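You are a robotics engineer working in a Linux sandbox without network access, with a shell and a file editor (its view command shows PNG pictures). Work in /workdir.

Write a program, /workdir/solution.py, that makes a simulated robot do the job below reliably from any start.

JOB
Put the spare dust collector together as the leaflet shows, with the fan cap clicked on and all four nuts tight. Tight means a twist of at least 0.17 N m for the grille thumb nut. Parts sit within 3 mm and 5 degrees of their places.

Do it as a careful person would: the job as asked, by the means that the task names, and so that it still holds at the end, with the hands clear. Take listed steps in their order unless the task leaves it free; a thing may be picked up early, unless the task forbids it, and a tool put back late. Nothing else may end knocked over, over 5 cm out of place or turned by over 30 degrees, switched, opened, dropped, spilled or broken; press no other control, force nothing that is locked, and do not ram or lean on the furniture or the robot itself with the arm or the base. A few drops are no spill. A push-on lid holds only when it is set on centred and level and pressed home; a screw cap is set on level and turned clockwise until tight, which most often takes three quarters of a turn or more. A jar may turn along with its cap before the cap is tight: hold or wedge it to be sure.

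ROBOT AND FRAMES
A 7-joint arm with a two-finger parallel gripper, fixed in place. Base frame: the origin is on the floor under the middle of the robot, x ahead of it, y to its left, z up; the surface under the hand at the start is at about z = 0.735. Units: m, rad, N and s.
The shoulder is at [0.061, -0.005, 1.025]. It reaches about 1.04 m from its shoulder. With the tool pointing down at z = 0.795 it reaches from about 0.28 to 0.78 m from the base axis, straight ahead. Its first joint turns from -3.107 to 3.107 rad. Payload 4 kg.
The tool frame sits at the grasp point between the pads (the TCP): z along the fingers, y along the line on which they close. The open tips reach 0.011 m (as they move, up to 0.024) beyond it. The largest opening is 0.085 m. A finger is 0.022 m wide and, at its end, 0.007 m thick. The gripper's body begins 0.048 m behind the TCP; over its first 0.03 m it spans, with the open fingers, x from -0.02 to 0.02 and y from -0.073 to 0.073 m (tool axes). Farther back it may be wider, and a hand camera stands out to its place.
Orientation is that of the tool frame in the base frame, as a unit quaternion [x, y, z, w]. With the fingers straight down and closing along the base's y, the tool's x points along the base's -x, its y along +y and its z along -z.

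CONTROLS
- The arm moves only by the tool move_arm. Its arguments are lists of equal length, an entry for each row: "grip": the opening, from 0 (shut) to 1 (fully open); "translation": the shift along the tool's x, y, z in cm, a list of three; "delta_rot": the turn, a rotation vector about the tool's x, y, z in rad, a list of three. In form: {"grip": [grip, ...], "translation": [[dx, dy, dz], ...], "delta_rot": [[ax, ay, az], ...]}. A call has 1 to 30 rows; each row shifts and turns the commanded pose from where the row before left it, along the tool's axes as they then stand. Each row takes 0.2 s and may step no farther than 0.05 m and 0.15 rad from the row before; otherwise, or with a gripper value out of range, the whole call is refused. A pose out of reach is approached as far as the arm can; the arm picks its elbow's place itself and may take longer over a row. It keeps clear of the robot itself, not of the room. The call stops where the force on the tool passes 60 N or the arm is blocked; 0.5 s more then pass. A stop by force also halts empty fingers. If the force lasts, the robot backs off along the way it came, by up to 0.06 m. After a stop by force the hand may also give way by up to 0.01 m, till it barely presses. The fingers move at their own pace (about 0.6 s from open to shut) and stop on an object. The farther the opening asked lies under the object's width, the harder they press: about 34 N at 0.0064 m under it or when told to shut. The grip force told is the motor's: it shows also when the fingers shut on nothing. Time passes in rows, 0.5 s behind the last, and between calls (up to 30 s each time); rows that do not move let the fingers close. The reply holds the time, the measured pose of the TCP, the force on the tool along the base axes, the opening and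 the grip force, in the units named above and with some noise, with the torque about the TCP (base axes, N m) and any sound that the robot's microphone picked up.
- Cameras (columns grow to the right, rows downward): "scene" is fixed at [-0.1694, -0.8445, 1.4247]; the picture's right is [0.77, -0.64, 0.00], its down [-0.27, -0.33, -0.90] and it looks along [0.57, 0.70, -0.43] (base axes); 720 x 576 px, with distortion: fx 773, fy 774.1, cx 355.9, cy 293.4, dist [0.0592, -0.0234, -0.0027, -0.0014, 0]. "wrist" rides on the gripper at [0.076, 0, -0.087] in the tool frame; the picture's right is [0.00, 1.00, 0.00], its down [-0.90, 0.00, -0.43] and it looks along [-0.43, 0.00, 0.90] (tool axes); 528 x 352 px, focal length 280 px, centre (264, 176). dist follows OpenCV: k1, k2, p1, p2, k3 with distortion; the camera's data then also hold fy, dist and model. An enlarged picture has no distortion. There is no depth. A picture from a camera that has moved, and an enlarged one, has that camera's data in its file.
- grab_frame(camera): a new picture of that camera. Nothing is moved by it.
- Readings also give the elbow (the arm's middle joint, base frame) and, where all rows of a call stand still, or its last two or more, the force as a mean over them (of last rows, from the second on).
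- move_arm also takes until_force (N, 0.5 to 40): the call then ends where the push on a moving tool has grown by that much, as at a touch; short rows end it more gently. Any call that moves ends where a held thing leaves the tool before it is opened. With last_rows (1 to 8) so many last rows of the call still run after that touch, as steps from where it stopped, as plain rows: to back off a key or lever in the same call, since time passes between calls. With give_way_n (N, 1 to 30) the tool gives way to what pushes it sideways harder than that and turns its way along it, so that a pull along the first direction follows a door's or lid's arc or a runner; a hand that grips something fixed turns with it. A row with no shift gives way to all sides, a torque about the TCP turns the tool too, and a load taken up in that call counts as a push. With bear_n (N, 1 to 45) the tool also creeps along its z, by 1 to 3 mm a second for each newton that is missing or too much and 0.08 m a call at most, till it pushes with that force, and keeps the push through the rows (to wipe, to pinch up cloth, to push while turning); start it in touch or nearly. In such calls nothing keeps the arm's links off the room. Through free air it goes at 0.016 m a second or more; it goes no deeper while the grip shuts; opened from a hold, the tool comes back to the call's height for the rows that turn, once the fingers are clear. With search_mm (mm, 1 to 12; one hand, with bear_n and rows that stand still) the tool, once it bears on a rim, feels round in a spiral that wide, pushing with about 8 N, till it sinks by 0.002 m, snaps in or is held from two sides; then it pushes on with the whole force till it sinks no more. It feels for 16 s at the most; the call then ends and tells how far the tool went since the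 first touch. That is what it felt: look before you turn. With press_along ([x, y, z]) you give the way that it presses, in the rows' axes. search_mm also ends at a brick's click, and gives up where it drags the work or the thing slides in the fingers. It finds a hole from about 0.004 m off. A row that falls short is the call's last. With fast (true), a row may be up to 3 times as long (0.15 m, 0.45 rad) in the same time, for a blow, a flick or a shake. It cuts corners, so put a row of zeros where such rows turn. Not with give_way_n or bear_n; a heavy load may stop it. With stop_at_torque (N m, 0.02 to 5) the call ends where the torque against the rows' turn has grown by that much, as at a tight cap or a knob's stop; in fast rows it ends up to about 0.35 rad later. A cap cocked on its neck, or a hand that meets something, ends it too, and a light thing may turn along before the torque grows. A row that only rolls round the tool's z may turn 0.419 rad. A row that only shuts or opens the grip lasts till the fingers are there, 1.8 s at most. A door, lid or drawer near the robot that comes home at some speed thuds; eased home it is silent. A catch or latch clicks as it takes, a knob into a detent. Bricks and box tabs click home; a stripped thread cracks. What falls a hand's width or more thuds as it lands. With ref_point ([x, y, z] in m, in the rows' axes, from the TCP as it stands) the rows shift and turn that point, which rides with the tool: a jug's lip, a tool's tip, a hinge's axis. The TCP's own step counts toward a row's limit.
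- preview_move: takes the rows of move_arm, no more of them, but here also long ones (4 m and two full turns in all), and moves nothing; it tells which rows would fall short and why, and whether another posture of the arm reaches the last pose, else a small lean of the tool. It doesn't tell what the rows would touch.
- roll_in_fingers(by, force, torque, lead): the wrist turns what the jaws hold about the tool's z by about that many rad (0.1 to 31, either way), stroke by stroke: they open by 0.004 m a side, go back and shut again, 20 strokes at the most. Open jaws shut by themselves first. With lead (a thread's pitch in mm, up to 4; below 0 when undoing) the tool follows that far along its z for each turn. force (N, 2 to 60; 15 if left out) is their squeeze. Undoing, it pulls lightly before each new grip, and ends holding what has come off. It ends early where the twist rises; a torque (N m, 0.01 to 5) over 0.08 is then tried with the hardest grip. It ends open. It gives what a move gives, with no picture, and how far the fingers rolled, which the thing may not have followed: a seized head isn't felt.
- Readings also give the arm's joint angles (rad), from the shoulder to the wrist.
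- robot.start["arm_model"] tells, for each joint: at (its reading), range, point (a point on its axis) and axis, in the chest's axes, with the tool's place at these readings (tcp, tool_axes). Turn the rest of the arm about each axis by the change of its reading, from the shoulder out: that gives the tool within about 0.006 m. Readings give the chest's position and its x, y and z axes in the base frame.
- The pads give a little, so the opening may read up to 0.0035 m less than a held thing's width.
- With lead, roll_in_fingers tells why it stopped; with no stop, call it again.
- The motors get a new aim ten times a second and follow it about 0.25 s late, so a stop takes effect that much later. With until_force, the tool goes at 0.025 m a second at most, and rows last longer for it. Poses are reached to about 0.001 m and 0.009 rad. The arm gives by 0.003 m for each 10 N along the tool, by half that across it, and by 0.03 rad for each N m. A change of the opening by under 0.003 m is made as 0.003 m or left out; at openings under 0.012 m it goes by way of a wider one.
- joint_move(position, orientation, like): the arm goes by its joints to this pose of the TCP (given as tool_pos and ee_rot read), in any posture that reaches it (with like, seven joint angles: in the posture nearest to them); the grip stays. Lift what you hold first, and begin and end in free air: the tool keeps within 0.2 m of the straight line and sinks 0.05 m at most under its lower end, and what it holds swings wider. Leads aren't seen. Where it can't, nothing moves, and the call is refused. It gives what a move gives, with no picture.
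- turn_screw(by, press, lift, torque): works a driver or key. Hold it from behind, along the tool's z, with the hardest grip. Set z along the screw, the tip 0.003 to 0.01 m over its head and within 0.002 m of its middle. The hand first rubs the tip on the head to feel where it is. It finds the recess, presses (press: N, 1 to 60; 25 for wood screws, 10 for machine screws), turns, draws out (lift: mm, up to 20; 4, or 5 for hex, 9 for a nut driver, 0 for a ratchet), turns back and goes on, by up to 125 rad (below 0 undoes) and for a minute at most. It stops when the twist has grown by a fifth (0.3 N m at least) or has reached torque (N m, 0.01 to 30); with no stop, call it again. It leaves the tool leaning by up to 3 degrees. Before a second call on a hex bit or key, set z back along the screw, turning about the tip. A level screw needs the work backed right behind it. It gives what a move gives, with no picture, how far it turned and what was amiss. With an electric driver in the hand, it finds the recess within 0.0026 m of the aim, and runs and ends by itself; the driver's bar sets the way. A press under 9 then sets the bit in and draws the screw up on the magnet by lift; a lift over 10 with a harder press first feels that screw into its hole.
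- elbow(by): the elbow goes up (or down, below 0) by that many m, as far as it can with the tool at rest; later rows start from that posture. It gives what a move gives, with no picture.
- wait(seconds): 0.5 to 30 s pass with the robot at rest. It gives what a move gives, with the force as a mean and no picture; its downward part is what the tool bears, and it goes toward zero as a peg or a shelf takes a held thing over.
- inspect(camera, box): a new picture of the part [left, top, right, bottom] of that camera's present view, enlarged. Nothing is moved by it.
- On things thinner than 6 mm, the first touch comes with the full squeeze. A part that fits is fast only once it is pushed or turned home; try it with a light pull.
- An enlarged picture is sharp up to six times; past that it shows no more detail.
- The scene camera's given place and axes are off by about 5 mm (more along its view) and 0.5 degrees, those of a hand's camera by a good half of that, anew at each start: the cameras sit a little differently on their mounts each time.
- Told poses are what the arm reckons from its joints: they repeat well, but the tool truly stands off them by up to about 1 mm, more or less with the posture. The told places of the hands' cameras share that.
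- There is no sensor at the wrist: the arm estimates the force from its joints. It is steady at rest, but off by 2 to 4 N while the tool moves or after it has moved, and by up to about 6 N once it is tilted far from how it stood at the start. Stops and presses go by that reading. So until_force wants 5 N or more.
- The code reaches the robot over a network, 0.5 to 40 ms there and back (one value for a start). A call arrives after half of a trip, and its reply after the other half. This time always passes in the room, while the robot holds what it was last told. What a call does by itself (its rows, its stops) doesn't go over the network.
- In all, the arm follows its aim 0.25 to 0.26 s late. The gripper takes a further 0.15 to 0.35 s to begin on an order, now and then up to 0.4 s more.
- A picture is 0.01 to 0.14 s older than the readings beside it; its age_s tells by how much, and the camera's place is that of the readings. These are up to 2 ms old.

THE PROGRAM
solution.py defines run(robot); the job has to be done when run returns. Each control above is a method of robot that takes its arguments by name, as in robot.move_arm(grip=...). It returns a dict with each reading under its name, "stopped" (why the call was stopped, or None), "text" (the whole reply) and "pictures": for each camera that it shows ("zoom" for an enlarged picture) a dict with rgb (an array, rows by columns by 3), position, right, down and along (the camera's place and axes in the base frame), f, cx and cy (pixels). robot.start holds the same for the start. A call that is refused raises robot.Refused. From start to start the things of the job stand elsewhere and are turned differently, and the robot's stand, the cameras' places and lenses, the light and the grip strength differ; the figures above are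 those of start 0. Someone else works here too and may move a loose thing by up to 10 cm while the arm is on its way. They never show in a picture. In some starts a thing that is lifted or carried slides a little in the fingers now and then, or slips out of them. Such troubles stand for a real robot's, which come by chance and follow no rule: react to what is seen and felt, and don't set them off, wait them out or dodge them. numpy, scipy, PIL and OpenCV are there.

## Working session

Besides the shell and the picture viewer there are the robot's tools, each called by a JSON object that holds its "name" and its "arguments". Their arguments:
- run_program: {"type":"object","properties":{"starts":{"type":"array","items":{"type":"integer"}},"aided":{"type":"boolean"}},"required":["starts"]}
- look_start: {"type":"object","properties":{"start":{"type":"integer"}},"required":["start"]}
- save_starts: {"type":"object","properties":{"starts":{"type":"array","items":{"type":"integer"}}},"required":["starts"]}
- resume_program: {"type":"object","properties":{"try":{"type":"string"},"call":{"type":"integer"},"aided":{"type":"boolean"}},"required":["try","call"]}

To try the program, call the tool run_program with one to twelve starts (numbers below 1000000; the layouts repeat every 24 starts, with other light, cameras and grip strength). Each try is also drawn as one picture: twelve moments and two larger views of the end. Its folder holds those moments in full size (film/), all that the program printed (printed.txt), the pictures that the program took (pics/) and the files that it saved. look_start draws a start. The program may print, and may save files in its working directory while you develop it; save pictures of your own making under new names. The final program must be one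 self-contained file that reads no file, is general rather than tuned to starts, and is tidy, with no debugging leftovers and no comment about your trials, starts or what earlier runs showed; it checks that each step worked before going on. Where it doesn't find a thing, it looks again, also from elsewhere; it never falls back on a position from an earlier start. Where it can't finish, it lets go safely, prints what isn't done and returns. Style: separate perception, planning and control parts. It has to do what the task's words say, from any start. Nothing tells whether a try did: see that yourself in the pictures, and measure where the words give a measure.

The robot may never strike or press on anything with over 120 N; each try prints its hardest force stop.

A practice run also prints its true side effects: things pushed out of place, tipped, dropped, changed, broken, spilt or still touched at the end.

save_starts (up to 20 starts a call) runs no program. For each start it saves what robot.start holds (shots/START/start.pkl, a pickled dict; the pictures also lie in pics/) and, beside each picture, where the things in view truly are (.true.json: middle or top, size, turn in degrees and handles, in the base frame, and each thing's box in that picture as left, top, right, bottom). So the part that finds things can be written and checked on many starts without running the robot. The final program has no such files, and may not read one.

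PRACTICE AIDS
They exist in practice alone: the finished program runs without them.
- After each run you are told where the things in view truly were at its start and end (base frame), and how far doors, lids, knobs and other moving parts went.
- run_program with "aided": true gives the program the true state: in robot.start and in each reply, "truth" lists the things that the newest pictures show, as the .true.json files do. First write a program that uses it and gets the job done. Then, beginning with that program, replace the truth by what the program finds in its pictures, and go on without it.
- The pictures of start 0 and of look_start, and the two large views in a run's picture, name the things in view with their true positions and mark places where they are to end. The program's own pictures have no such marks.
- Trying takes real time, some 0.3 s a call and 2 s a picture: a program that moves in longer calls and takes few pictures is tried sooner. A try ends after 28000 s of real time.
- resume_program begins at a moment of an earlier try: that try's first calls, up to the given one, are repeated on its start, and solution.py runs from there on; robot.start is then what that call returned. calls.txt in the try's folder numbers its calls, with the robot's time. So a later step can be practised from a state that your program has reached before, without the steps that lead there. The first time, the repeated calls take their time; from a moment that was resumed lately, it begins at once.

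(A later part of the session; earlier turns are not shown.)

```bash
cd /workdir && cat src/f_find.py src/l_observer.py
```

```text
def ground_point(view, pixel, height):
    ray = view.rays(pixel)
    return view.camera.p + ray * (height - view.camera.p[2]) / min(ray[2], -0.5)


def proposals(kind, view, ground, limit, tilt=(0.0, 0.0)):
    """Scores and poses, best first, at which the upper edges of a kind, so tilted, fit the picture."""
    attitude = kind.lying(tilt)
    rows = kind.visible_edges(attitude.inverse()((0.0, 0.0, 0.4)))
    rows = np.c_[attitude(rows[:, :3]), rows[:, 3:6] @ attitude.R.T]
    face, span = (np.median(rows[:, 2]), 12 * MM) if any(tilt) else (kind.face, 6 * MM)
    rows = rows[np.abs(rows[:, 2] - face) < span]
    rows = rows[np.random.default_rng(0).permutation(len(rows))[:72]]
    radius = np.hypot(rows[:, 0], rows[:, 1]).max() if any(tilt) else kind.radius

    height = ground + face
    centre = ground_point(view, view.size / 2, height)
    plane = Pose(centre, yawed(math.atan2(view.camera.R[1, 0], view.camera.R[0, 0])) @ np.diag([1, -1, -1]))
    pixel = norm(centre - view.camera.p) / view.f
    cell = max(pixel, min(radius / 20, 2.5 * MM))
    outline = plane.inverse()([ground_point(view, view.size * corner, height)
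                               for corner in ((0, 0), (1, 0), (1, 1), (0, 1))])[:, :2]
    pad = math.ceil(radius / cell) + 1
    low = np.maximum(outline.min(0), -0.35) - pad * cell
    size = ((np.minimum(outline.max(0), 0.35) + pad * cell - low) / cell).astype(int)
    grid = np.stack([*np.meshgrid(*(low[k] + cell * np.arange(size[k]) for k in (0, 1))),
                     np.zeros(size[::-1])], -1)
    pixels = view.project(plane(grid)).astype(np.float32)
    nearness = []
    for distances in view.distances:
        near = np.exp(-(distances * pixel / (1.3 * cell)) ** 2).astype(np.float32)
        near -= 0.6 * cv2.blur(near, (int(12 * cell / pixel),) * 2)
        nearness.append(cv2.remap(near, pixels, None, cv2.INTER_LINEAR, borderValue=0.2))

    yaws = np.arange(0, math.tau if any(tilt) else max(kind.period, 1e-3), 2 * cell / radius)
    best = np.full(size[::-1] - 2 * pad, -np.inf, np.float32)
    best_yaw = np.zeros_like(best)
    for yaw in yaws:
        rotation = (plane.R.T @ yawed(yaw))[:2]
        offsets = pad + np.round(rows[:, :3] @ rotation.T / cell).astype(int)
        score = np.zeros_like(best)
        for (x, y), k in zip(offsets, direction_bins((rows[:, 3:6] @ rotation.T)[:, ::-1] * (-1, 1))):
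            score += nearness[k][y:y + best.shape[0], x:x + best.shape[1]]
        best_yaw[score > best] = yaw
        best = np.maximum(best, score)
    best /= len(rows)
    poses = []
    while len(poses) < limit and best.max() > 0.33:
        y, x = np.unravel_index(best.argmax(), best.shape)
        place = Pose.flat(*plane(grid[y + pad, x + pad])[:2], ground, best_yaw[y, x])
        poses.append((best[y, x], place @ attitude))
        cv2.circle(best, (int(x), int(y)), int(0.7 * kind.half.min() / cell), 0, -1)
    return poses


TONES = {"dark": lambda r, g, b: r + g + b < 2.0,
         "light": lambda r, g, b: r + g + b > 2.2,
         "red": lambda r, g, b: r > 1.15 * max(g, b) and r > 0.7,
         "teal": lambda r, g, b: g > 1.08 * r}


def has_tones(kind, pose, view, others=()):
    """Whether a part is in view and has its tones wherever the others leave it free."""
    on_side = abs(pose.R[2, 2]) < 0.85
    for tone, points in ({kind.body: kind.core} if on_side else kind.tones).items():
        points = pose(points)
        free = points[view.shows(points, others)]
        if not view.shows(points).any():
            return False
        if tone and len(free) and not TONES[tone](*np.median(view.colours(free), axis=0) / view.white):
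            return False
    return True


def way_up(kind, pose, view, others):
    """Over 0 if hollows, or the lack of them, show that the pose has the right side up; else under 0."""
    eye, votes = unit(pose.inverse()(view.camera.p)), []
    height, sign = (0.0, 1) if eye[2] < 0 else (kind.height, -1)
    for *hollow, limit in kind.hollows:
        inside, around = (pose(points * MM + height * UP) for points in hollow)
        if abs(eye[2]) > 0.25 and view.shows(np.vstack([inside, around]), others).all():
            shade = np.percentile(view.colours(inside)[:, 0], 30) / np.median(view.colours(around)[:, 0])
            votes.append(sign * np.clip((limit - shade) / 0.18, -1, 1) * abs(eye[2]))
    return np.mean(votes) if votes else 0.0


class Sighting(Part):
    """Something in a picture that may be a part."""

    def __init__(self, kind, found, view):
        super().__init__(kind, found.pose, found.covariance + spread(1, 0.5))
        self.merit = found.support + 0.3 * found.share
        self.eye = view.camera.p

    def clashes(self, part):
        """Whether it lies in a part's place, or behind that part."""
        local = part.pose.inverse()
        points = local(self.pose(self.kind.skin * (0.8, 0.8, 1)))[:, :2]
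        corner = min(part.kind.half.min(), part.kind.blocks[0].radius)
        inside = ((Block.depth(points, part.kind.half, corner) < 0)
                  & (np.hypot(points[:, 0], points[:, 1]) < part.kind.radius))
        face = local(self.pose([(0, 0, self.kind.face)]))
        return inside.any() or part.kind.hides(face, local(self.eye), 0.0).any()


def resting(kind, shift, height=2.5):
    """Covariance of a part that lies on the table, a tray or, if it is wide, partly on a rim."""
    tilt = 2.0 if kind.radius > 40 * MM else 0.4
    return spread((shift, shift, height), (tilt, tilt, 4))


def sightings(kind, view, tilt=UPRIGHT):
    """All in a picture that has the edges and the tones of a kind of part, so tilted."""
    ground, doubt = (7, 5) if kind is GRILLE else (2, 2.5)
    least = {CAP: 0.87, REST: 0.8, MOTOR: 0.65}.get(kind, 0.57) if tilt == UPRIGHT else 0.72
    limit = kind.count + (6 if kind.radius < 0.02 else 2)
    poses = [pose for _, pose in proposals(kind, view, TABLE + ground * MM, limit, tilt)]
    if kind is GRILLE:
        poses += [pose @ Pose(R=yawed(math.pi)) for pose in poses]
    matches = [match(kind, view, pose, resting(kind, 2, doubt)) for pose in poses]
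    return [Sighting(kind, found, view) for found in matches
            if found.support > least and found.share > 0.4 and has_tones(kind, found.pose, view)]


def tilts_of(kind):
    """The tilts at which a part that has fallen is looked for: lying flat, or leaning on something."""
    steps = (0.16, 0.38, 0.62) if kind.wide else (0.3, 0.6) if kind.radius > 0.04 else (0.35, 0.75, 1.15)
    ways = 4 if kind is GRILLE else 2 if kind.period == math.pi else 1
    axes = ((1, 0), (0, 1), (-1, 0), (0, -1))[:ways]
    leaning = [(x * step, y * step) for x, y in axes for step in steps]
    return [tilt for tilt in kind.tilts if tilt != FLIPPED] + leaning


def settled(part, others, gap=5 * MM):
    """Whether a part rests on the table or on the others, without reaching into them."""
    skin = part.pose(part.kind.skin)
    gaps = np.min([skin[:, 2] - TABLE] + [kind.distance(pose.inverse()(skin)) for kind, pose in others], 0)
    touches = [part.kind.distance((part.pose.inverse() @ pose)(kind.skin)).min() for kind, pose in others]
    return min([gaps.min() - 3 * MM, *touches]) < gap and (gaps < -4 * MM).mean() < 0.05


def agreed(kind, pose, covariance, views, others):
    """A model laid on several views in turn: how well they show its edges (0 to 1), and the part."""
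    part = Part(kind, pose, covariance)
    for view in views:
        found = match(kind, view, part.pose, part.covariance + spread(0.5, 0.5), others)
        if found.support > 0.35:
            part.fuse(found, view)
        elif view is views[0]:
            return 0.0, part
    checks = [match(kind, view, part.pose, spread(0.4, 0.5), others) for view in views]
    return (sum(found.support * found.share for found in checks)
            / sum(0.3 + 0.7 * found.share for found in checks)), part


def suspects(kind, views, others):
    """Up to four places, best first, where the views show what may be a part, however it lies."""
    top = max([TABLE + 3 * MM] + [pose((0, 0, other.height))[2] for other, pose in others])
    guesses = [guess for ground in np.arange(TABLE + 2 * MM, top, 14 * MM) for tilt in tilts_of(kind)
               for guess in proposals(kind, views[0], ground, 3 + kind.count, tilt)]
    tried, fits, chosen = [], [], []
    for _, pose in sorted(guesses, key=lambda guess: -guess[0]):
        offsets = [pose.inverse() @ other for other in tried]
        if (len(tried) < 60 and not any(norm(off.p) < 5 * MM and off.tilt < 0.2 for off in offsets)
                and views[0].shows(pose(kind.skin), others).mean() > 0.3
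                and has_tones(kind, pose, views[0], others)):
            tried.append(pose)
            fits.append(agreed(kind, pose, spread((2, 2, 7), (7, 7, 5)), views, others))
    for merit, part in sorted(fits, key=lambda fit: -fit[0]):
        if (merit > 0.48 and settled(part, others, 12 * MM)
                and all(norm(part.middle - other.middle) > 12 * MM for other in chosen)):
            chosen.append(part)
    return chosen[:4]


def likeliest(kind, pose, views, others):
    """The merit and the part that views agree on near a pose: either way up, flat rather than leaning."""
    fits = []
    for guess in [pose, kind.upturned(pose)] if FLIPPED in kind.tilts else [pose]:
        merit, part = agreed(kind, guess, spread((3, 3, 4), (5, 5, 4)), views, others)
        fits.append((merit, part))
        like, lying = kind.steady(part.pose)
        off = like @ lying.inverse()
        if off.tilt < 0.45:
            level = Pose.flat(*part.middle[:2], TABLE + 2 * MM, off.yaw) @ lying
            merit, part = agreed(kind, level, spread((1.5, 1.5, 2.5), (0.4, 0.4, 4)), views, others)
            fits.append((merit + 0.04, part))

    def rank(fit):
        votes = sum(way_up(kind, fit[1].pose, view, others) for view in views)
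        return fit[0] + 0.1 * votes - 0.004 * fit[1].pose.tilt

    merit, part = max([fit for fit in fits if settled(fit[1], others)] or [(0.0, part)], key=rank)
    part.pose = kind.steady(part.pose)[0]
    return merit, part


def wall_sign(wall, view):
    """+1 if the wall on a housing pose's -y side bears the switch, -1 if it has vents, else 0."""
    row = wall(np.array([(x, -80, 32) for x in np.arange(-50, 50, 0.5)]) * MM)
    switch = wall(np.array([(x, -80, z) for x in (54, 56, 58) for z in (30, 33, 36)]) * MM)
    facing = -unit(view.camera.p - switch[0]) @ wall.R[:, 1]
    if facing < 0.13 or not view.shows(np.vstack([row, switch])).all():
        return 0
    colours = view.colours(row)
    red, green, _ = np.median(view.colours(switch), axis=0) / colours.mean(0)
    grey = colours.mean(1)
    stripes = abs(np.exp(2j * math.pi * np.arange(len(grey)) / 15.5) @ (grey / grey.mean() - 1)) / len(grey)
    return int(red > 1.3 * green) - int(stripes > 0.025)


def stereo_points(left, right):
    """Points in space that two views both show."""
    features = [cv2.SIFT_create().detectAndCompute(view.image.mean(2).astype(np.uint8), None)
                for view in (left, right)]
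    if min(len(keys) for keys, _ in features) < 10:
        return np.zeros((0, 3))
    pairs = cv2.BFMatcher().knnMatch(features[0][1], features[1][1], k=2)
    pixels = np.array([(features[0][0][best.queryIdx].pt, features[1][0][best.trainIdx].pt)
                       for best, other in pairs if best.distance < 0.7 * other.distance]).reshape(-1, 2, 2)
    first, second = left.rays(pixels[:, 0]), right.rays(pixels[:, 1])
    base, normal = right.camera.p - left.camera.p, np.cross(first, second)
    depth = (np.cross(base, second) * normal).sum(1) / np.maximum((normal ** 2).sum(1), 1e-9)
    good = (np.abs(unit(normal) @ base) < 3 * MM) & (depth > 0.1) & (depth < 0.7)
    return (left.camera.p + first * depth[:, None])[good]


def leaflet_stand(points):
    """A block round the leaning board on which most of the points lie, or None."""
    points, board = points[points[:, 2] > TABLE + 15 * MM], []
    random = np.random.default_rng(0)
    for _ in range(400 if len(points) > 30 else 0):
        a, b, c = random.choice(points, 3, replace=False)
        normal = unit(np.cross(b - a, c - a))
        near = points[np.abs((points - a) @ normal) < 4 * MM]
        if 0.15 < abs(normal[2]) < 0.8 and len(near) > len(board):
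            board = near
    if len(board) < 30:
        return None
    board = board[(np.linalg.norm(board[:, None] - board, axis=2) < 40 * MM).sum(1) > 3]
    middle = board.mean(0)
    normal = np.linalg.svd(board - middle)[2][2]
    normal *= np.sign(normal[2])
    across = unit(np.cross(UP, normal))
    slope = np.cross(normal, across)
    foot = Pose(middle - slope * (middle[2] - TABLE) / slope[2], np.c_[across, slope, normal])
    span = foot.inverse()(board)[:, 0] / MM
    low, high = min(span.min() - 35, span.max() - 400), max(span.max() + 35, span.min() + 400)
    return Block(((high - low) / 2, 175), 0, (-60, 2), place=foot @ Pose(((low + high) / 2 * MM, 0.17, 0)))


class Ground:
    """A map of the table: 0 where it was seen smooth, 1 at edges such as a tray's rim, 2 unseen.

    `known` lists points that are known to lie over the table.
    """

    CELL, CORNER = 2 * MM, np.array([0.0, -1.0])

    def __init__(self):
        self.map = np.full((1000, 550), 2, np.uint8)
        self.known = []

    def cells(self, points):
        cells = np.round((np.asarray(points)[..., :2] - self.CORNER) / self.CELL).astype(int)
        cells = np.clip(cells, 0, np.array(self.map.shape[::-1]) - 1)
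        return cells[..., 1], cells[..., 0]

    def add(self, view):
        edges = (view.distances.min(0) < 2.5).astype(np.uint8)
        edges[-12:] = 2
        lens = np.array([[view.f, 0, view.centre[0]], [0, view.f, view.centre[1]], [0, 0, 1]])
        plane = view.camera.inverse() @ Pose(np.r_[self.CORNER, TABLE + 7 * MM])
        seen = cv2.warpPerspective(edges, lens @ np.c_[plane.R[:, :2] * self.CELL, plane.p],
                                   self.map.shape[::-1], flags=cv2.INTER_NEAREST | cv2.WARP_INVERSE_MAP,
                                   borderValue=2)
        self.map = np.minimum(self.map, seen)

    def spans(self, point, margin=0.0):
        """Whether a point lies among the known ones, if there are any, or a hand's width before them."""
        if not self.known:
            return True
        low, high = np.min(self.known, 0) - (0.08, 0, 0), np.max(self.known, 0)
        return bool(((low - margin < point) & (point < high + margin))[:2].all())

    def roughness(self, points):
        return float(self.map[self.cells(points)].mean())

    def mark(self, points):
        """Note that something was met at these places."""
        self.map[self.cells(points)] = 8


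# Camera distance, spin, and the arcs' radii, span and spacing, for a first and a closer search.
SURVEYS = ((0.42, 1.57, (0.53, 0.80), 0.85, 0.17), (0.32, -1.57, (0.40, 0.62, 0.84), 1.15, 0.15))


class Observer:
    """Brings the hand camera to things and keeps the scene's estimates up to date."""

    def __init__(self, arm, scene):
        self.arm, self.reach, self.scene = arm, arm.reach, scene

    def match(self, part, view, search):
        others = [(other.kind, other.pose) for other in self.scene.near(part.middle, 0.13, [part])]
        return match(part.kind, view, part.pose, search, others)

    def sight(self, part, search, margin=8 * MM):
        """Take a picture of a part from where the camera is and lay its model on it."""
        view = self.arm.picture(part.pose(part.kind.skin), margin)
        return self.match(part, view, search), view

    def look_at(self, point, distance, spins=None, look=-UP):
        if spins is None:
            spin = self.reach.lean_and_spin(self.arm.aim)[1]
            spins = sorted((0.0, -1.3, 1.3, -2.3, 2.3), key=lambda other: abs(other - spin))
        tool = viewpoint(self.scene, self.reach, point, distance, spins, look)
        if tool is not None:
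            self.arm.travel(tool)
        return tool is not None

    def others(self, point, distance):
        return [(part.kind, part.pose) for part in self.scene.near(point, distance)]

    def examine(self, part):
        """Look closely, from three sides, at what may be a part. Returns the merit and the part."""
        kind, others, views = part.kind, self.others(part.middle, 0.12), []
        way = 0.4 * yawed(self.reach.bearing(part.middle))[:, 1]
        if kind.hollows and abs(part.pose.R[2, 2]) < 0.5:
            way = 0.8 * part.pose.R[:, 2] * (1, 1, 0)
        for side in (0, 1, -1):
            if self.look_at(part.middle, 0.2 + kind.radius, look=unit(side * way - UP)):
                views.append(self.arm.picture(part.pose(kind.skin), 12 * MM))
                if side == 0:
                    merit, part = agreed(kind, part.pose, spread((3, 3, 4), (4, 4, 4)), views, others)
                    if merit < 0.4 or not has_tones(kind, part.pose, views[0], others):
                        return 0.0, part
        return likeliest(kind, part.pose, views, others) if views else (0.0, part)

    def adopt(self, parts):
        """Add the one of these that a close look shows best to the scene. Returns whether one is real."""
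        best, least = None, 0.58
        for part in parts:
            merit, part = self.examine(part)
            if merit > least:
                best, least = part, merit
            if merit > 0.8:
                break
        if best is not None:
            self.scene.add(best)
        return best is not None

    def trace(self, kind, point, guesses):
        """Look for a part near a point, first at the guessed poses. Returns whether it is found."""
        high = any(part.fitted for part in self.scene.near(point, 0.05))
        point = np.r_[point[:2], TABLE + (40 if high else 10) * MM]
        across = yawed(self.reach.bearing(point))[:, 1]
        views = [self.arm.picture([point], 85 * MM + kind.radius) for slant in (0.0, 0.3, -0.3)
                 if self.look_at(point, 0.3 + kind.radius, look=unit(slant * across - UP))]
        parts = [Part(kind, pose, spread(3, 4)) for pose in guesses]
        return self.adopt(parts + (suspects(kind, views, self.others(point, 0.17)) if views else []))

    def search(self, kinds, points, distance, spins, thorough):
        """Look at the points for missing parts of these kinds. Returns whether all are found.

        A thorough search looks at all points and for upright parts; another ends at its find.
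        """
        def wanted():
            return [kind for kind in self.scene.missing() if kind in kinds]

        seen = []
        for point in points:
            if wanted() and self.look_at(point, distance, spins):
                view = self.arm.picture()
                self.scene.ground.add(view)
                seen += [one for kind in wanted() for tilt in kind.tilts[:1 if thorough else None]
                         if tilt != FLIPPED for one in sightings(kind, view, tilt)
                         if self.scene.ground.spans(one.middle, 0.15)]
                while not thorough and (chosen := self.scene.pick_out(seen)):
                    seen.remove(chosen[0])
                    self.adopt(chosen[:1])
        for part in self.scene.pick_out(seen):
            self.scene.add(part)
        return not wanted()

    def survey(self, kinds, near=None):
        """Search the whole table, or outward from a point, and then more closely."""
        for distance, spin, *arcs in SURVEYS:
            points = [point for point in survey_points(self.scene, self.reach, *arcs)
                      if self.scene.ground.spans(point, 0.12)]
            if near is not None:
                points = [np.r_[near[:2], TABLE], *sorted(points, key=lambda point: norm(point - near))]
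            if self.search(kinds, points, distance, (spin, -spin), thorough=near is None):
                return True
        return False

    def map_ground(self, points):
        for point in points:
            if self.look_at(point, 0.42, (1.57, -1.57)):
                self.scene.ground.add(self.arm.picture())

    def find_stand(self, housing):
        """Measure the leaflet's stand, which leans behind the housing, from pairs of views."""
        for offset in (0.0, 0.3, -0.3):
            views = []
            for side in (-0.05, 0.05):
                bearing = self.reach.bearing(housing.middle) + offset + side
                point = self.reach.point(bearing, self.reach.radius(housing.middle) + 0.25, TABLE + 0.13)
                if self.look_at(point, 0.44, (0.0,), unit(0.62 * yawed(bearing)[:, 0] - UP)):
                    views.append(self.arm.picture([point], 0.22))
            if len(views) == 2:
                self.scene.stand = leaflet_stand(stereo_points(*views))
                if self.scene.stand is not None:
                    return

    def study(self, housing):
        """Go round the housing to calibrate the camera and to tell the wall with the switch."""
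        seen, signs = [], np.zeros(4)
        for slant in (0.55, 0.8):
            outward = [housing.pose.yaw + (k - 1) * math.pi / 2 for k in range(4)]
            sides = [wrap(angle - self.reach.bearing(housing.middle)) for angle in outward]
            spin = self.reach.lean_and_spin(self.arm.aim)[1]
            for k in np.argsort(np.array(sides) * -math.copysign(1, spin)):
                look = -math.sin(slant) * yawed(outward[k])[:, 0] - math.cos(slant) * UP
                if self.look_at(housing.middle, 0.33, [np.clip(sides[k], -2.3, 2.3)], look):
                    found, view = self.sight(housing, spread(5, 1.5), 15 * MM)
                    found = match(HOUSING, view, found.pose, spread(2, 1))
                    if found.support > 0.6:
                        seen.append((view, found))
                        signs += [wall_sign(wall, view) for wall in HOUSING.alike(found.pose)]
            if len(seen) >= 3 and (signs.max() > 0 or (signs < 0).sum() == 3):
                self.arm.mount, pose = calibrate(housing.pose, seen)
                housing.pose = HOUSING.alike(pose)[signs.argmax()]
                return
        raise Setback("the housing does not show well enough")

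    def move_assembly(self, base, before):
        """Move all that is fitted along with one of its parts."""
        motion = base.pose @ before.inverse()
        for part in self.scene.parts:
            if part.fitted and part is not base:
                part.carry(motion)

    def follow_assembly(self, base, anew=True):
        """Measure a fitted part, and so the whole assembly. Returns whether it showed."""
        if anew:
            base.covariance = spread((3, 3, 0.5), (0.15, 0.15, 2))
        before = base.pose
        found, view = self.sight(base, spread((3, 3, 1.5), (0.5, 0.5, 2)), 5 * MM)
        if found.support < 0.55 or found.share < 0.015:
            return False
        base.fuse(found, view)
        self.move_assembly(base, before)
        return True

    def seek_assembly(self):
        """Find the assembly, which may have moved, by its topmost wide part. Returns whether it showed."""
        top = [part for kind in (HOUSING, FRAME, GRILLE) for part in self.scene.of_kind(kind, True)][-1]
        before = top.pose
        for spin in (1.3, -1.3, 0.0):
            if not self.look_at(top.middle, 0.4, [spin]):
                continue
            view = self.arm.picture(top.pose(top.kind.skin), 0.1)
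            inside = [(part.kind, before.inverse() @ part.pose) for part in self.scene.parts
                      if part.fitted and part is not top]
            guesses = [Pose(pose.p, yawed(before.yaw + wrap(pose.yaw - before.yaw, math.pi / 2)))
                       for _, pose in proposals(top.kind, view, before.p[2], 3)]
            found = max((match(top.kind, view, guess, spread((2, 2, 1), (0.3, 0.3, 3)),
                               [(kind, guess @ pose) for kind, pose in inside])
                         for guess in [before, *guesses]), key=lambda found: found.support)
            if found.support > 0.6 and found.share > 0.2:
                top.pose = Pose.flat(*found.pose.p[:2], before.p[2], found.pose.yaw)
                self.move_assembly(top, before)
                return True
        return False
```

```bash
cd /workdir && cat src/g_reach.py src/h_plan.py
```

```text
# =============================================================================
# Planning
# =============================================================================

TOOL_DOWN = np.diag([-1.0, 1.0, -1.0])
SPIN_LIMIT = 2.65


class Reach:
    """What the arm can reach with its elbow up, from the arm model.

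    The tool's orientation is told by its lean (a level rotation vector) and its spin, which is
    0 with the camera on the far side and is bounded by the last joint.
    """

    def __init__(self, start):
        model, chest = start["arm_model"], Pose(start["chest position"], np.array(start["chest axes"]).T)
        points, axes = chest(model["point"]), unit(np.array(model["axis"]) @ chest.R.T)
        self.shoulder = np.r_[points[0, :2], points[1, 2]]
        self.upper = abs((points[3] - points[1]) @ axes[2])
        self.fore = abs((points[5] - points[3]) @ axes[4])
        self.hand = abs((chest(model["tcp"]) - points[5]) @ axes[6])
        self.longest = self.upper + self.fore - 22 * MM

    def wrist(self, tool):
        return tool.p - self.hand * tool.R[:, 2] - self.shoulder

    def bearing(self, point):
        return math.atan2(point[1] - self.shoulder[1], point[0] - self.shoulder[0])

    def radius(self, point):
        return norm(np.asarray(point)[:2] - self.shoulder[:2])

    def point(self, bearing, radius, z):
        return np.r_[self.shoulder[:2] + radius * yawed(bearing)[:2, 0], z]

    def joints(self, tool):
        wrist = self.wrist(tool)
        span = min(norm(wrist), self.upper + self.fore)
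        elbow = math.acos(np.clip(
            (span ** 2 - self.upper ** 2 - self.fore ** 2) / (2 * self.upper * self.fore), -1, 1))
        base = math.atan2(wrist[1], wrist[0])
        lift = (math.atan2(norm(wrist[:2]), wrist[2])
                - math.atan2(self.fore * math.sin(elbow), self.upper + self.fore * math.cos(elbow)))
        rest = (yawed(base) @ turn([0, lift + elbow, 0])).T @ tool.R @ yawed(math.pi)
        twist = math.atan2(rest[1, 2], rest[0, 2])
        bend = math.acos(np.clip(rest[2, 2], -1, 1))
        roll = math.atan2(rest[2, 1], -rest[2, 0])
        return np.array([base, lift, 0.0, elbow, -twist, bend, -roll])

    def allows(self, tool):
        if not 0.27 < norm(self.wrist(tool)) <= self.longest:
            return False
        spin = self.lean_and_spin(tool)[1]
        if abs(spin) > SPIN_LIMIT:
            return False
        _, lift, _, _, twist, bend, roll = self.joints(tool)
        return (lift > 0.25 and 0.15 < bend < 1.95 and abs(twist) < 1.45
                and abs(roll) < SPIN_LIMIT and abs(roll - spin) < 2)

    def swivel(self, tool, elbow):
        """How far the elbow has swung out from its highest place: the angle and the height lost."""
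        axis, arm = unit(self.wrist(tool)), elbow - self.shoulder
        out, top = arm - axis * (arm @ axis), unit(UP - axis * axis[2])
        return math.acos(np.clip(unit(out) @ top, -1, 1)), (norm(out) - out @ top) * top[2]

    def strain(self, tool):
        """A small cost for a spin near its limit."""
        return 0.02 * self.lean_and_spin(tool)[1] ** 2

    def lean_and_spin(self, tool):
        x, y, z = tool.R[:, 2]
        lean = np.array([y, -x, 0.0]) * math.atan2(math.hypot(x, y), -z) / max(math.hypot(x, y), 1e-9)
        upright = Pose(R=turn(-lean) @ tool.R @ TOOL_DOWN)
        return lean, wrap(upright.yaw - self.bearing(tool.p) + math.pi)

    def orientation(self, point, lean, spin):
        return turn(lean) @ yawed(self.bearing(point) + spin - math.pi) @ TOOL_DOWN

    def upright(self, point, spin):
        return Pose(point, self.orientation(point, np.zeros(3), spin))

    def outward_lean(self, point, angle):
        return yawed(self.bearing(point)) @ np.array([0.0, -angle, 0.0])

    def drawn_in(self, tool):
        """The pose, shifted toward the base as far as it is out of reach."""
        wrist = self.wrist(tool)
        room = math.sqrt(max((self.longest + 5 * MM) ** 2 - wrist[2] ** 2, 0.01))
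        return tool.shifted(np.r_[unit(wrist[:2]) * min(0.0, room - norm(wrist[:2])), 0.0])


TRAVEL_HEIGHT = TABLE + 130 * MM
HOVER_HEIGHT = TABLE + 65 * MM
BODY_SKIN = np.vstack([block.skin(12 * MM) for block in HAND_BODY])


class Scene:
    """What is known of the parts, the table and the leaflet's stand."""

    def __init__(self):
        self.parts = []
        self.stand = None
        self.ground = Ground()

    def add(self, part):
        """Take note of a loose part, which cannot lie lower than the table."""
        part.pose = part.pose.raised(max(0.0, TABLE - part.pose(part.kind.skin)[:, 2].min()))
        self.parts.append(part)

    def of_kind(self, kind, fitted):
        return [part for part in self.parts if part.kind is kind and part.fitted == fitted]

    def missing(self, extra=()):
        known = [part.kind for part in (*self.parts, *extra)]
        return [kind for kind in KINDS if known.count(kind) < kind.count]

    def pick_out(self, seen):
        """The best of the sightings that fill gaps in the scene and leave room for each other."""
        chosen = []
        for one in sorted(seen, key=lambda one: (KINDS.index(one.kind), -one.merit)):
            drawn = self.stand is not None and self.stand.hides(one.middle[None], one.eye, 0.0)[0]
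            if (one.kind in self.missing(chosen) and not drawn
                    and not any(one.clashes(part) for part in self.parts + chosen)):
                chosen.append(one)
        return chosen

    def stand_distance(self, points):
        return math.inf if self.stand is None else self.stand.distance(points).min()

    def near(self, point, distance, skip=()):
        return [part for part in self.parts if part not in skip
                and norm((part.middle - point)[:2]) < distance + part.kind.radius]

    def near_hand(self, tool, skip=()):
        back = -0.08 * tool.R[:, 2]
        return self.near(tool.p + back, 0.15 + norm(back[:2]), skip)

    def clearance(self, tool, opening, parts):
        """Room between the hand and the parts; the hand's body counts as 6 mm larger."""
        fingers, local = finger_blocks(opening), tool.inverse()
        tips = tool(np.vstack([block.skin(6 * MM) for block in fingers[:4]]))
        body = tool(BODY_SKIN)
        room = min(body[:, 2].min() - TABLE - 12 * MM, self.stand_distance(tips) - 3 * MM,
                   self.stand_distance(body) - 6 * MM)
        for part in parts:
            skin = (local @ part.pose)(part.kind.skin)
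            room = min(room, *(block.distance(skin).min() for block in fingers),
                       *(block.distance(skin).min() - 6 * MM for block in HAND_BODY))
            if norm((part.middle - tool.p)[:2]) < part.kind.radius + 50 * MM:
                room = min(room, part.kind.distance(part.pose.inverse()(tips)).min())
        return room


class Grip:
    """A place where a kind of part can be pinched as it lies (sizes in mm, directions in degrees).

    `floor` is the lowest height for the fingertips, `across` lists the closing directions
    and `skews` the angles by which the pads may meet the faces when the part is far off.
    """

    def __init__(self, width, floor, across=range(0, 180, 15), at=(0, 0), squeeze=2.3, cost=0.0,
                 skews=(), tilt=UPRIGHT):
        self.width, self.floor, self.squeeze = width * MM, floor * MM, squeeze * MM
        self.across, self.skews = np.radians(across), np.radians(skews)
        self.at, self.cost, self.tilt = np.array(at) * MM, cost, tilt


# The first grip of each kind leaves the fingers room at the part's seat.
GRIPS = {
    MOTOR: [Grip(39.9, 9.5, (0, 90)), Grip(8, 29, squeeze=8, cost=0.6),
            Grip(39.9, 11, (0,), (0, 11), tilt=ON_EDGE), Grip(39.9, 13, (0,), (0, 8), tilt=ON_SHAFT),
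            Grip(19.4, 28, (90,), (0, 11.5), 4, 0.6, (8, 15), ON_EDGE)],
    FAN: [Grip(25.8, 9.5), Grip(25.8, 14.7, tilt=FLIPPED)],
    CAP: [Grip(18.9, 2.2), Grip(18.9, 2.2, tilt=FLIPPED), Grip(18.9, 4, (0,), tilt=ON_EDGE)],
    SLEEVE: [Grip(15.9, 36), Grip(15.9, 2.5, (0,), (0, -14), tilt=ON_EDGE),
             *[Grip(49.8, 2.5, (90,), (x, 0), cost=0.6, tilt=ON_EDGE) for x in (-8, -4, 0, 4, 8)]],
    FRAME: [Grip(4.1, 11, (0,), squeeze=8),
            *[Grip(4.1, 11, (0,), (0, y), 8, 0.5, (4, 8)) for y in (-20, 20)],
            *[Grip(3.1, 7, (0,), (x, y), 8, 1.2, (4, 8)) for x in (-78.4, 78.4) for y in (-35, 0, 35)],
            *[Grip(3.1, 7, (90,), (x, y), 8, 1.2, (4, 8)) for x in (-35, 0, 35) for y in (-78.4, 78.4)]],
    FILTER: [Grip(39.9, 6.5, (0,)), Grip(39.9, 2.5, (0,), cost=0.1, skews=(5, 10, 15)),
             Grip(16.7, 24, (0,), skews=(8, 15), tilt=ON_SIDE), Grip(39.9, 76, (0,), tilt=ON_EDGE),
             *[Grip(39.9, 4, (0,), (0, y), skews=(8, 15), tilt=FLIPPED) for y in (-28, 0, 28)]],
    GRILLE: [Grip(13.7, 4.5, squeeze=8)],
    NUT: [Grip(24.2, 3.5, range(15, 180, 30), squeeze=2.7), Grip(24.6, 6, (0,), squeeze=3, tilt=ON_EDGE)],
    REST: [Grip(30, 5, (90,)), Grip(30, 2.5, (90,), squeeze=4, cost=0.1, skews=(5, 10, 15, 20)),
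           Grip(24, 12, (90,), skews=(10, 20), tilt=ON_EDGE), Grip(30, 62, (90,), tilt=ON_SIDE),
           *[Grip(30, 5, (90,), (x, 0), skews=(10, 20), tilt=FLIPPED) for x in (-22, 0, 22)]],
    HOUSING: [Grip(3.5, 42, (0,), (x, 0), 8) for x in (-78.2, 78.2)]
    + [Grip(3.5, 42, (90,), (0, y), 8) for y in (-78.2, 78.2)]}
PITCHES = np.radians([0, 2, 4, 6, 9, 12, 15, 18, 21, 25, 29, 33, 37, 41, 45, 50, 55, 60])


def footprints(tool, opening):
    """Points all over the two fingertips."""
    return tool(np.array([(x * MM, side * (opening / 2 + y * MM), tip_reach(opening))
                          for side in (-1, 1) for x in range(-12, 13, 2) for y in range(0, 10, 2)]))


class Grasp:
    """A tool pose in a part's frame that pinches it at a grip.

    `square` is that pose once the pads have squared the part up, and `pinch` a point between them.
    With `aside` the part lies that far off the middle of the pads' width.
    """

    def __init__(self, kind, grip, direction, pitch, skew=0.0, aside=0.0):
        self.grip, self.pitch, self.skew = grip, pitch, skew
        self.opening = grip.width + 13 * MM + 30 * MM * math.tan(abs(skew))
        upright = yawed(direction - math.pi / 2) @ TOOL_DOWN
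        rotation = upright @ turn([0, pitch, 0])
        tip = tip_reach(grip.width)
        back = -math.copysign(PAD_HALF_WIDTH, pitch)
        offset = aside + back * max(0, 1 - abs(pitch) / math.radians(45))
        corner = np.r_[grip.at, grip.floor] + upright[:, 0] * offset
        tool = square = Pose(corner - rotation @ (back, 0, tip), rotation)
        if skew:
            tool = square.turned(skew * rotation[:, 0], square((0, 0, tip - 8 * MM)))
            tool = tool.raised(grip.floor - min(footprints(tool, width)[:, 2].min()
                                                for width in (grip.width, self.opening)))
        local = kind.lying(grip.tilt).inverse()
        self.tool, self.square = local @ tool, local @ square
        self.pinch = local(np.r_[grip.at, grip.floor + 4 * MM])
        self.cost = grip.cost + (1.5 if pitch > 0 else 3.0) * abs(pitch) + 8 * abs(skew) + 40 * abs(aside)


def hovering(tool, opening):
    """The tool pose raised until its fingertips clear the loose parts."""
    lowest = tool(np.array([(x, 0, tip_reach(opening)) for x in (-PAD_HALF_WIDTH, PAD_HALF_WIDTH)]))
    return tool.raised(max(HOVER_HEIGHT - lowest[:, 2].min(), 25 * MM))


class Transfer:
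    """A grasp of a part and the place to which it is to bring it."""

    def __init__(self, grasp, place, cost):
        self.grasp, self.place, self.cost = grasp, place, cost


def grasps(kind, rough):
    """All grasps of an upright part; rough ones use any grip and lean far."""
    pitches = PITCHES if rough else PITCHES[PITCHES < math.radians(26)]
    return [Grasp(kind, grip, direction, pitch, skew, aside)
            for grip in GRIPS[kind][:None if rough else 1] if grip.tilt == UPRIGHT
            for direction in np.r_[grip.across, grip.across + math.pi]
            for pitch in np.r_[pitches, -pitches[1:]]
            for skew in ([0.0, *grip.skews, *-grip.skews] if rough else [0.0])
            for aside in ([0.0, -5.5 * MM, 5.5 * MM] if kind in (CAP, NUT) and pitch == 0 else [0.0])]


def level_moves(kind, rough=False):
    """Ways to move an upright part: a cost, a grasp and the part's pose over its new place."""
    return [(grasp.cost, grasp, Pose()) for grasp in grasps(kind, rough)]


def let_go_at(kind, grasp, lean):
    """The pose of a held part over the table when the tool leans so far to bring it toward upright."""
    along = grasp.square.R[:, 2]
    axis = unit(np.cross(along, -UP) + 1e-6 * grasp.square.R[:, 1])
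    pose = Pose(R=turn_between(turn(lean * axis) @ along, -UP))
    tips = footprints(pose @ grasp.square, grasp.grip.width + 8 * MM)
    lowest = min(pose(kind.skin)[:, 2].min(), tips[:, 2].min() - 2 * MM)
    return pose.shifted(-np.r_[pose(kind.middle)[:2], lowest])


def dropping_cost(kind, pose):
    """How doubtful it is that a part let go in a pose drops upright, or else stays on its side."""
    tipping = math.atan2((kind.skin[:, :2] @ -unit(pose.R[2, :2])).max(), kind.height / 2)
    fall = pose(kind.skin)[:, 2].min()
    if pose.tilt < tipping + 0.02:
        return 3 * max(0.0, pose.tilt - 0.6 * tipping) + 0.5 * pose.tilt + 80 * fall
    return 3 + 3 * abs(pose.tilt - math.pi / 2) + 160 * fall


def righting_moves(part):
    """Ways to take a fallen part and let it go so that it drops upright, or else lies handier."""
    kind, moves = part.kind, []
    grips = [grip for grip in GRIPS[kind] if (part.pose @ kind.lying(grip.tilt).inverse()).tilt < 0.9]
    for grip, pitch in itertools.product(grips, np.radians([0, 15, 30, 40, 48, 55, 62, -15, -28, -38])):
        for direction, skew in itertools.product(np.r_[grip.across, grip.across + math.pi],
                                                 [0.0, *grip.skews, *-grip.skews]):
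            grasp = Grasp(kind, grip, direction, pitch, skew)
            off = math.acos(np.clip(-grasp.square.R[2, 2], -1, 1))
            on_side = float(np.clip(off - math.pi / 2, 0.0, 1.36))
            for lean in {min(off, limit) for limit in (0, 0.6, 0.72, 0.85, 1, 1.12, 1.25, 1.36, on_side)}:
                pose = let_go_at(kind, grasp, lean)
                if not (lean and kind is SLEEVE and pose.tilt > 0.1):
                    cost = dropping_cost(kind, pose) + 0.5 * (pitch ** 2 + lean ** 2) + 8 * abs(skew)
                    moves.append((grip.cost + cost, grasp, pose))
    return moves


def taking_cost(scene, part, grasp):
    """How near the hand comes to other things, and to rims, as it takes a part."""
    tool = part.pose @ grasp.tool
    others = scene.near_hand(tool, [part])
    room = scene.clearance(tool, grasp.opening, others)
    if room < 2 * MM or scene.clearance(tool, grasp.opening, [part]) < 0.5 * MM:
        return math.inf
    room = min(room, scene.clearance(tool.raised(30 * MM), grasp.opening, others))
    if footprints(tool, grasp.grip.width)[:, 2].min() < TABLE + MM:
        return math.inf
    tips = footprints(tool, grasp.opening)
    weight = 2.0 if tips[:, 2].min() < TABLE + 12 * MM else 0.1
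    rough = scene.ground.roughness(np.vstack([tips, footprints(tool, grasp.grip.width + 5 * MM)]))
    return math.inf if room < 2 * MM else max(0.0, 1 - room / (12 * MM)) + weight * rough


def leaving_cost(reach, tool, place):
    """The arm's strain at a place; a part that stays fallen is best laid where the hand can lean along it."""
    across = yawed(reach.bearing(tool.p))[:, 1]
    return reach.strain(tool) + 0.4 * abs(tool.R[:, 1] @ across) * (place.tilt > 1.0)


def plan_transfer(scene, reach, part, moves, places, rise):
    """The best move that brings a part to one of the places, coming down by `rise` at the end."""
    best, taking = Transfer(None, None, math.inf), {}
    for cost, grasp, attitude in sorted(moves, key=lambda move: move[0]):
        if cost + 0.05 >= best.cost:
            break
        tool = part.pose @ grasp.tool
        if (taking.get(grasp) == math.inf or not reach.allows(tool)
                or not reach.allows(hovering(tool, grasp.opening))):
            continue
        ends = [(place @ attitude @ grasp.square, place @ attitude) for place in places]
        ends = [(leaving_cost(reach, end, place), end, place) for end, place in ends
                if reach.allows(end) and reach.allows(end.raised(rise))]
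        if ends and grasp not in taking:
            taking[grasp] = reach.strain(tool) + taking_cost(scene, part, grasp)
        for leaving, end, place in sorted(ends, key=lambda end: end[0])[:8]:
            total = cost + taking[grasp] + leaving
            if total >= best.cost:
                break
            if scene.clearance(end, grasp.grip.width + 6 * MM, scene.near_hand(end, [part])) > 0.8 * MM:
                best = Transfer(grasp, place, total)
    return None if best.grasp is None else best


def free_spots(scene, reach, part):
    """A few smooth, empty places on the table, within easy reach, for a part."""
    margin, handy = (25 * MM, 0.54) if part.fallen else (8 * MM, 0.48)
    size = part.kind.radius + margin
    disc = np.array([(x, y, 0) for x in np.arange(-size, size, 3 * MM) for y in np.arange(-size, size, 3 * MM)
                     if math.hypot(x, y) < size])
    spots, chosen = [], []
    for bearing, radius in itertools.product(np.arange(-1.2, 1.25, 0.05), np.arange(0.32, 0.63, 0.02)):
        spot = reach.point(bearing, radius, TABLE)
        room = min(norm((other.middle - spot)[:2]) - other.kind.radius - size
                   for other in scene.parts if other is not part)
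        if room > 15 * MM and scene.ground.spans(spot):
            rough = scene.ground.roughness(spot + disc)
            if rough < 0.02:
                spots.append((30 * rough + 0.3 * norm(spot - part.middle) + 2 * abs(radius - handy)
                              - 3 * min(room, 0.1), spot))
    for _, spot in sorted(spots, key=lambda spot: spot[0]):
        if len(chosen) < 3 and all(norm(spot - other) > 50 * MM for other in chosen):
            chosen.append(spot)
    return chosen


def screwing_pose(reach, stud, spin, rise=0.0):
    """The upright tool pose that holds a nut down on the grille at a stud."""
    return reach.upright(np.r_[stud[:2], TABLE + 91 * MM + tip_reach(24 * MM) + rise], spin)


def studs_in_reach(reach, housing):
    return all(reach.allows(screwing_pose(reach, housing((x * MM, y * MM, 0)), 0.0, 20 * MM))
               for x, y in STUDS)


def nearer_places(scene, reach, housing):
    """Places to which the housing can be slid so that all its nuts can be turned, best first."""
    outline = np.pad(Block.outline(np.full(2, 84 * MM), 16 * MM, 4 * MM)[0], ((0, 0), (0, 1)))
    others = scene.near(housing.middle, 0.2, [housing])
    inward, places = reach.bearing(housing.middle) + math.pi, []
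    for angle, twist in itertools.product(np.arange(-0.8, 0.9, 0.2), (0.0, -0.12, 0.12, -0.24, 0.24)):
        for way in np.arange(5, 130, 3) * MM:
            place = housing.pose.shifted(way * yawed(inward + angle)[:, 0]).turned(twist * UP)
            if studs_in_reach(reach, place.shifted(-3 * MM * yawed(inward)[:, 0])):
                swept = np.vstack([housing.pose.toward(place, share)(outline) for share in (0.3, 0.65, 1)])
                blocked = sum((other.kind.distance(other.pose.inverse()(swept + 10 * MM * UP)) < 0).any()
                              for other in others)
                cost = way + 0.03 * abs(twist) + blocked + 0.2 * scene.ground.roughness(swept)
                places.append((cost, place))
                break
    return [place for _, place in sorted(places, key=lambda place: place[0])]


def viewpoint(scene, reach, point, distance, spins, look):
    """A tool pose whose camera sees a point along `look`, leaning as far as it has to."""
    ray = CAMERA.R @ unit([0.0, -0.23, 1.0])
    options = itertools.product(np.arange(-0.48, 1.3, 0.06), range(len(spins)))
    for lean, rank in sorted(options, key=lambda option: abs(option[0]) + 0.1 * option[1]):
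        upright = reach.upright(point, spins[rank]).R
        rotation = turn_between(upright @ ray, turn(reach.outward_lean(point, lean)) @ look) @ upright
        tool = Pose(point - rotation @ (distance * ray + CAMERA.p), rotation)
        if reach.allows(tool) and scene.clearance(tool, OPENING, scene.near(tool.p, 0.1)) > 15 * MM:
            return tool
    return None


def survey_points(scene, reach, radii, span, spacing):
    """Points on arcs round the base, to and fro on both sides of the housing."""
    middle = reach.bearing(scene.parts[0].middle) if scene.parts else 0.0
    return [reach.point(middle + side * (-1) ** k, radius, TABLE) for k, radius in enumerate(radii)
            for side in np.linspace(-span, span, 1 + round(2 * span * radius / spacing))]


def route(scene, reach, start, end, height, load=None):
    """Poses that rise to the height, swing round the base clear of the stand and come down again.

    A part that is carried as the `load` is kept level, and is lifted over tall things.
    """
    level = load is not None

    def chart(tool):
        lean, spin = reach.lean_and_spin(tool)
        bearing = reach.bearing(tool.p)
        lean = yawed(-bearing - level * spin) @ lean
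        return np.array([bearing, reach.radius(tool.p), tool.p[2], spin, lean[0], lean[1]])

    def pose(stage):
        bearing, radius, z, spin, *lean = stage
        point = reach.point(bearing, radius, z)
        lean = yawed(bearing + level * spin) @ np.r_[lean, 0.0]
        return reach.drawn_in(Pose(point, reach.orientation(point, lean, spin)))

    def between(a, b):
        change = b - a
        way = norm([change[0] * max(a[1], b[1]), change[1], change[2]])
        swing = abs(change[0] + change[3]) + norm(change[4:]) + abs(change[0]) * norm(a[4:])
        count = math.ceil(max(way / ((25 if level else 40) * MM), swing / 0.14) - 1e-6)
        return [a + change * (k + 1) / count for k in range(count)]

    def lack(points):
        """How much too low the points pass over tall things."""
        over = [points[np.hypot(*(points - part.middle)[:, :2].T) < part.kind.radius + 25 * MM, 2]
                for part in scene.parts if part is not load
                and part.pose(part.kind.skin)[:, 2].max() > HOVER_HEIGHT - 7 * MM]
        return TRAVEL_HEIGHT - np.concatenate([[TRAVEL_HEIGHT], *over]).min()

    outline = np.vstack([BODY_SKIN[::3], footprints(Pose(), OPENING)[::6]])
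    if level:
        outline = np.vstack([outline, (start.inverse() @ load.pose)(load.kind.skin[::3])])
    first, last = (chart(tool.raised(max(0.0, height - tool.p[2]))) for tool in (start, end))
    room = min(15 * MM, *(scene.stand_distance(pose(corner)(outline)) - MM for corner in (first, last)))
    for radius in (math.inf, 0.7, 0.6, 0.5):
        inner = [np.r_[corner[0], min(corner[1], radius), corner[2:]] for corner in (first, last)]
        swing = np.array([first, *between(first, inner[0]), *between(*inner), *between(inner[1], last)])
        if all(scene.stand_distance(pose(stage)(outline)) > room for stage in swing):
            break
    if level:
        index = np.arange(len(swing))
        lacks = np.array([lack(pose(stage)(outline)) for stage in swing])
        swing[:, 2] += (lacks - 25 * MM * np.maximum(np.abs(index[:, None] - index) - 1, 0)).max(1)
    stages = [*between(chart(start), swing[0]), *swing[1:], *between(swing[-1], chart(end))]
    return [pose(stage) for stage in stages[:-1]] + [end]
```

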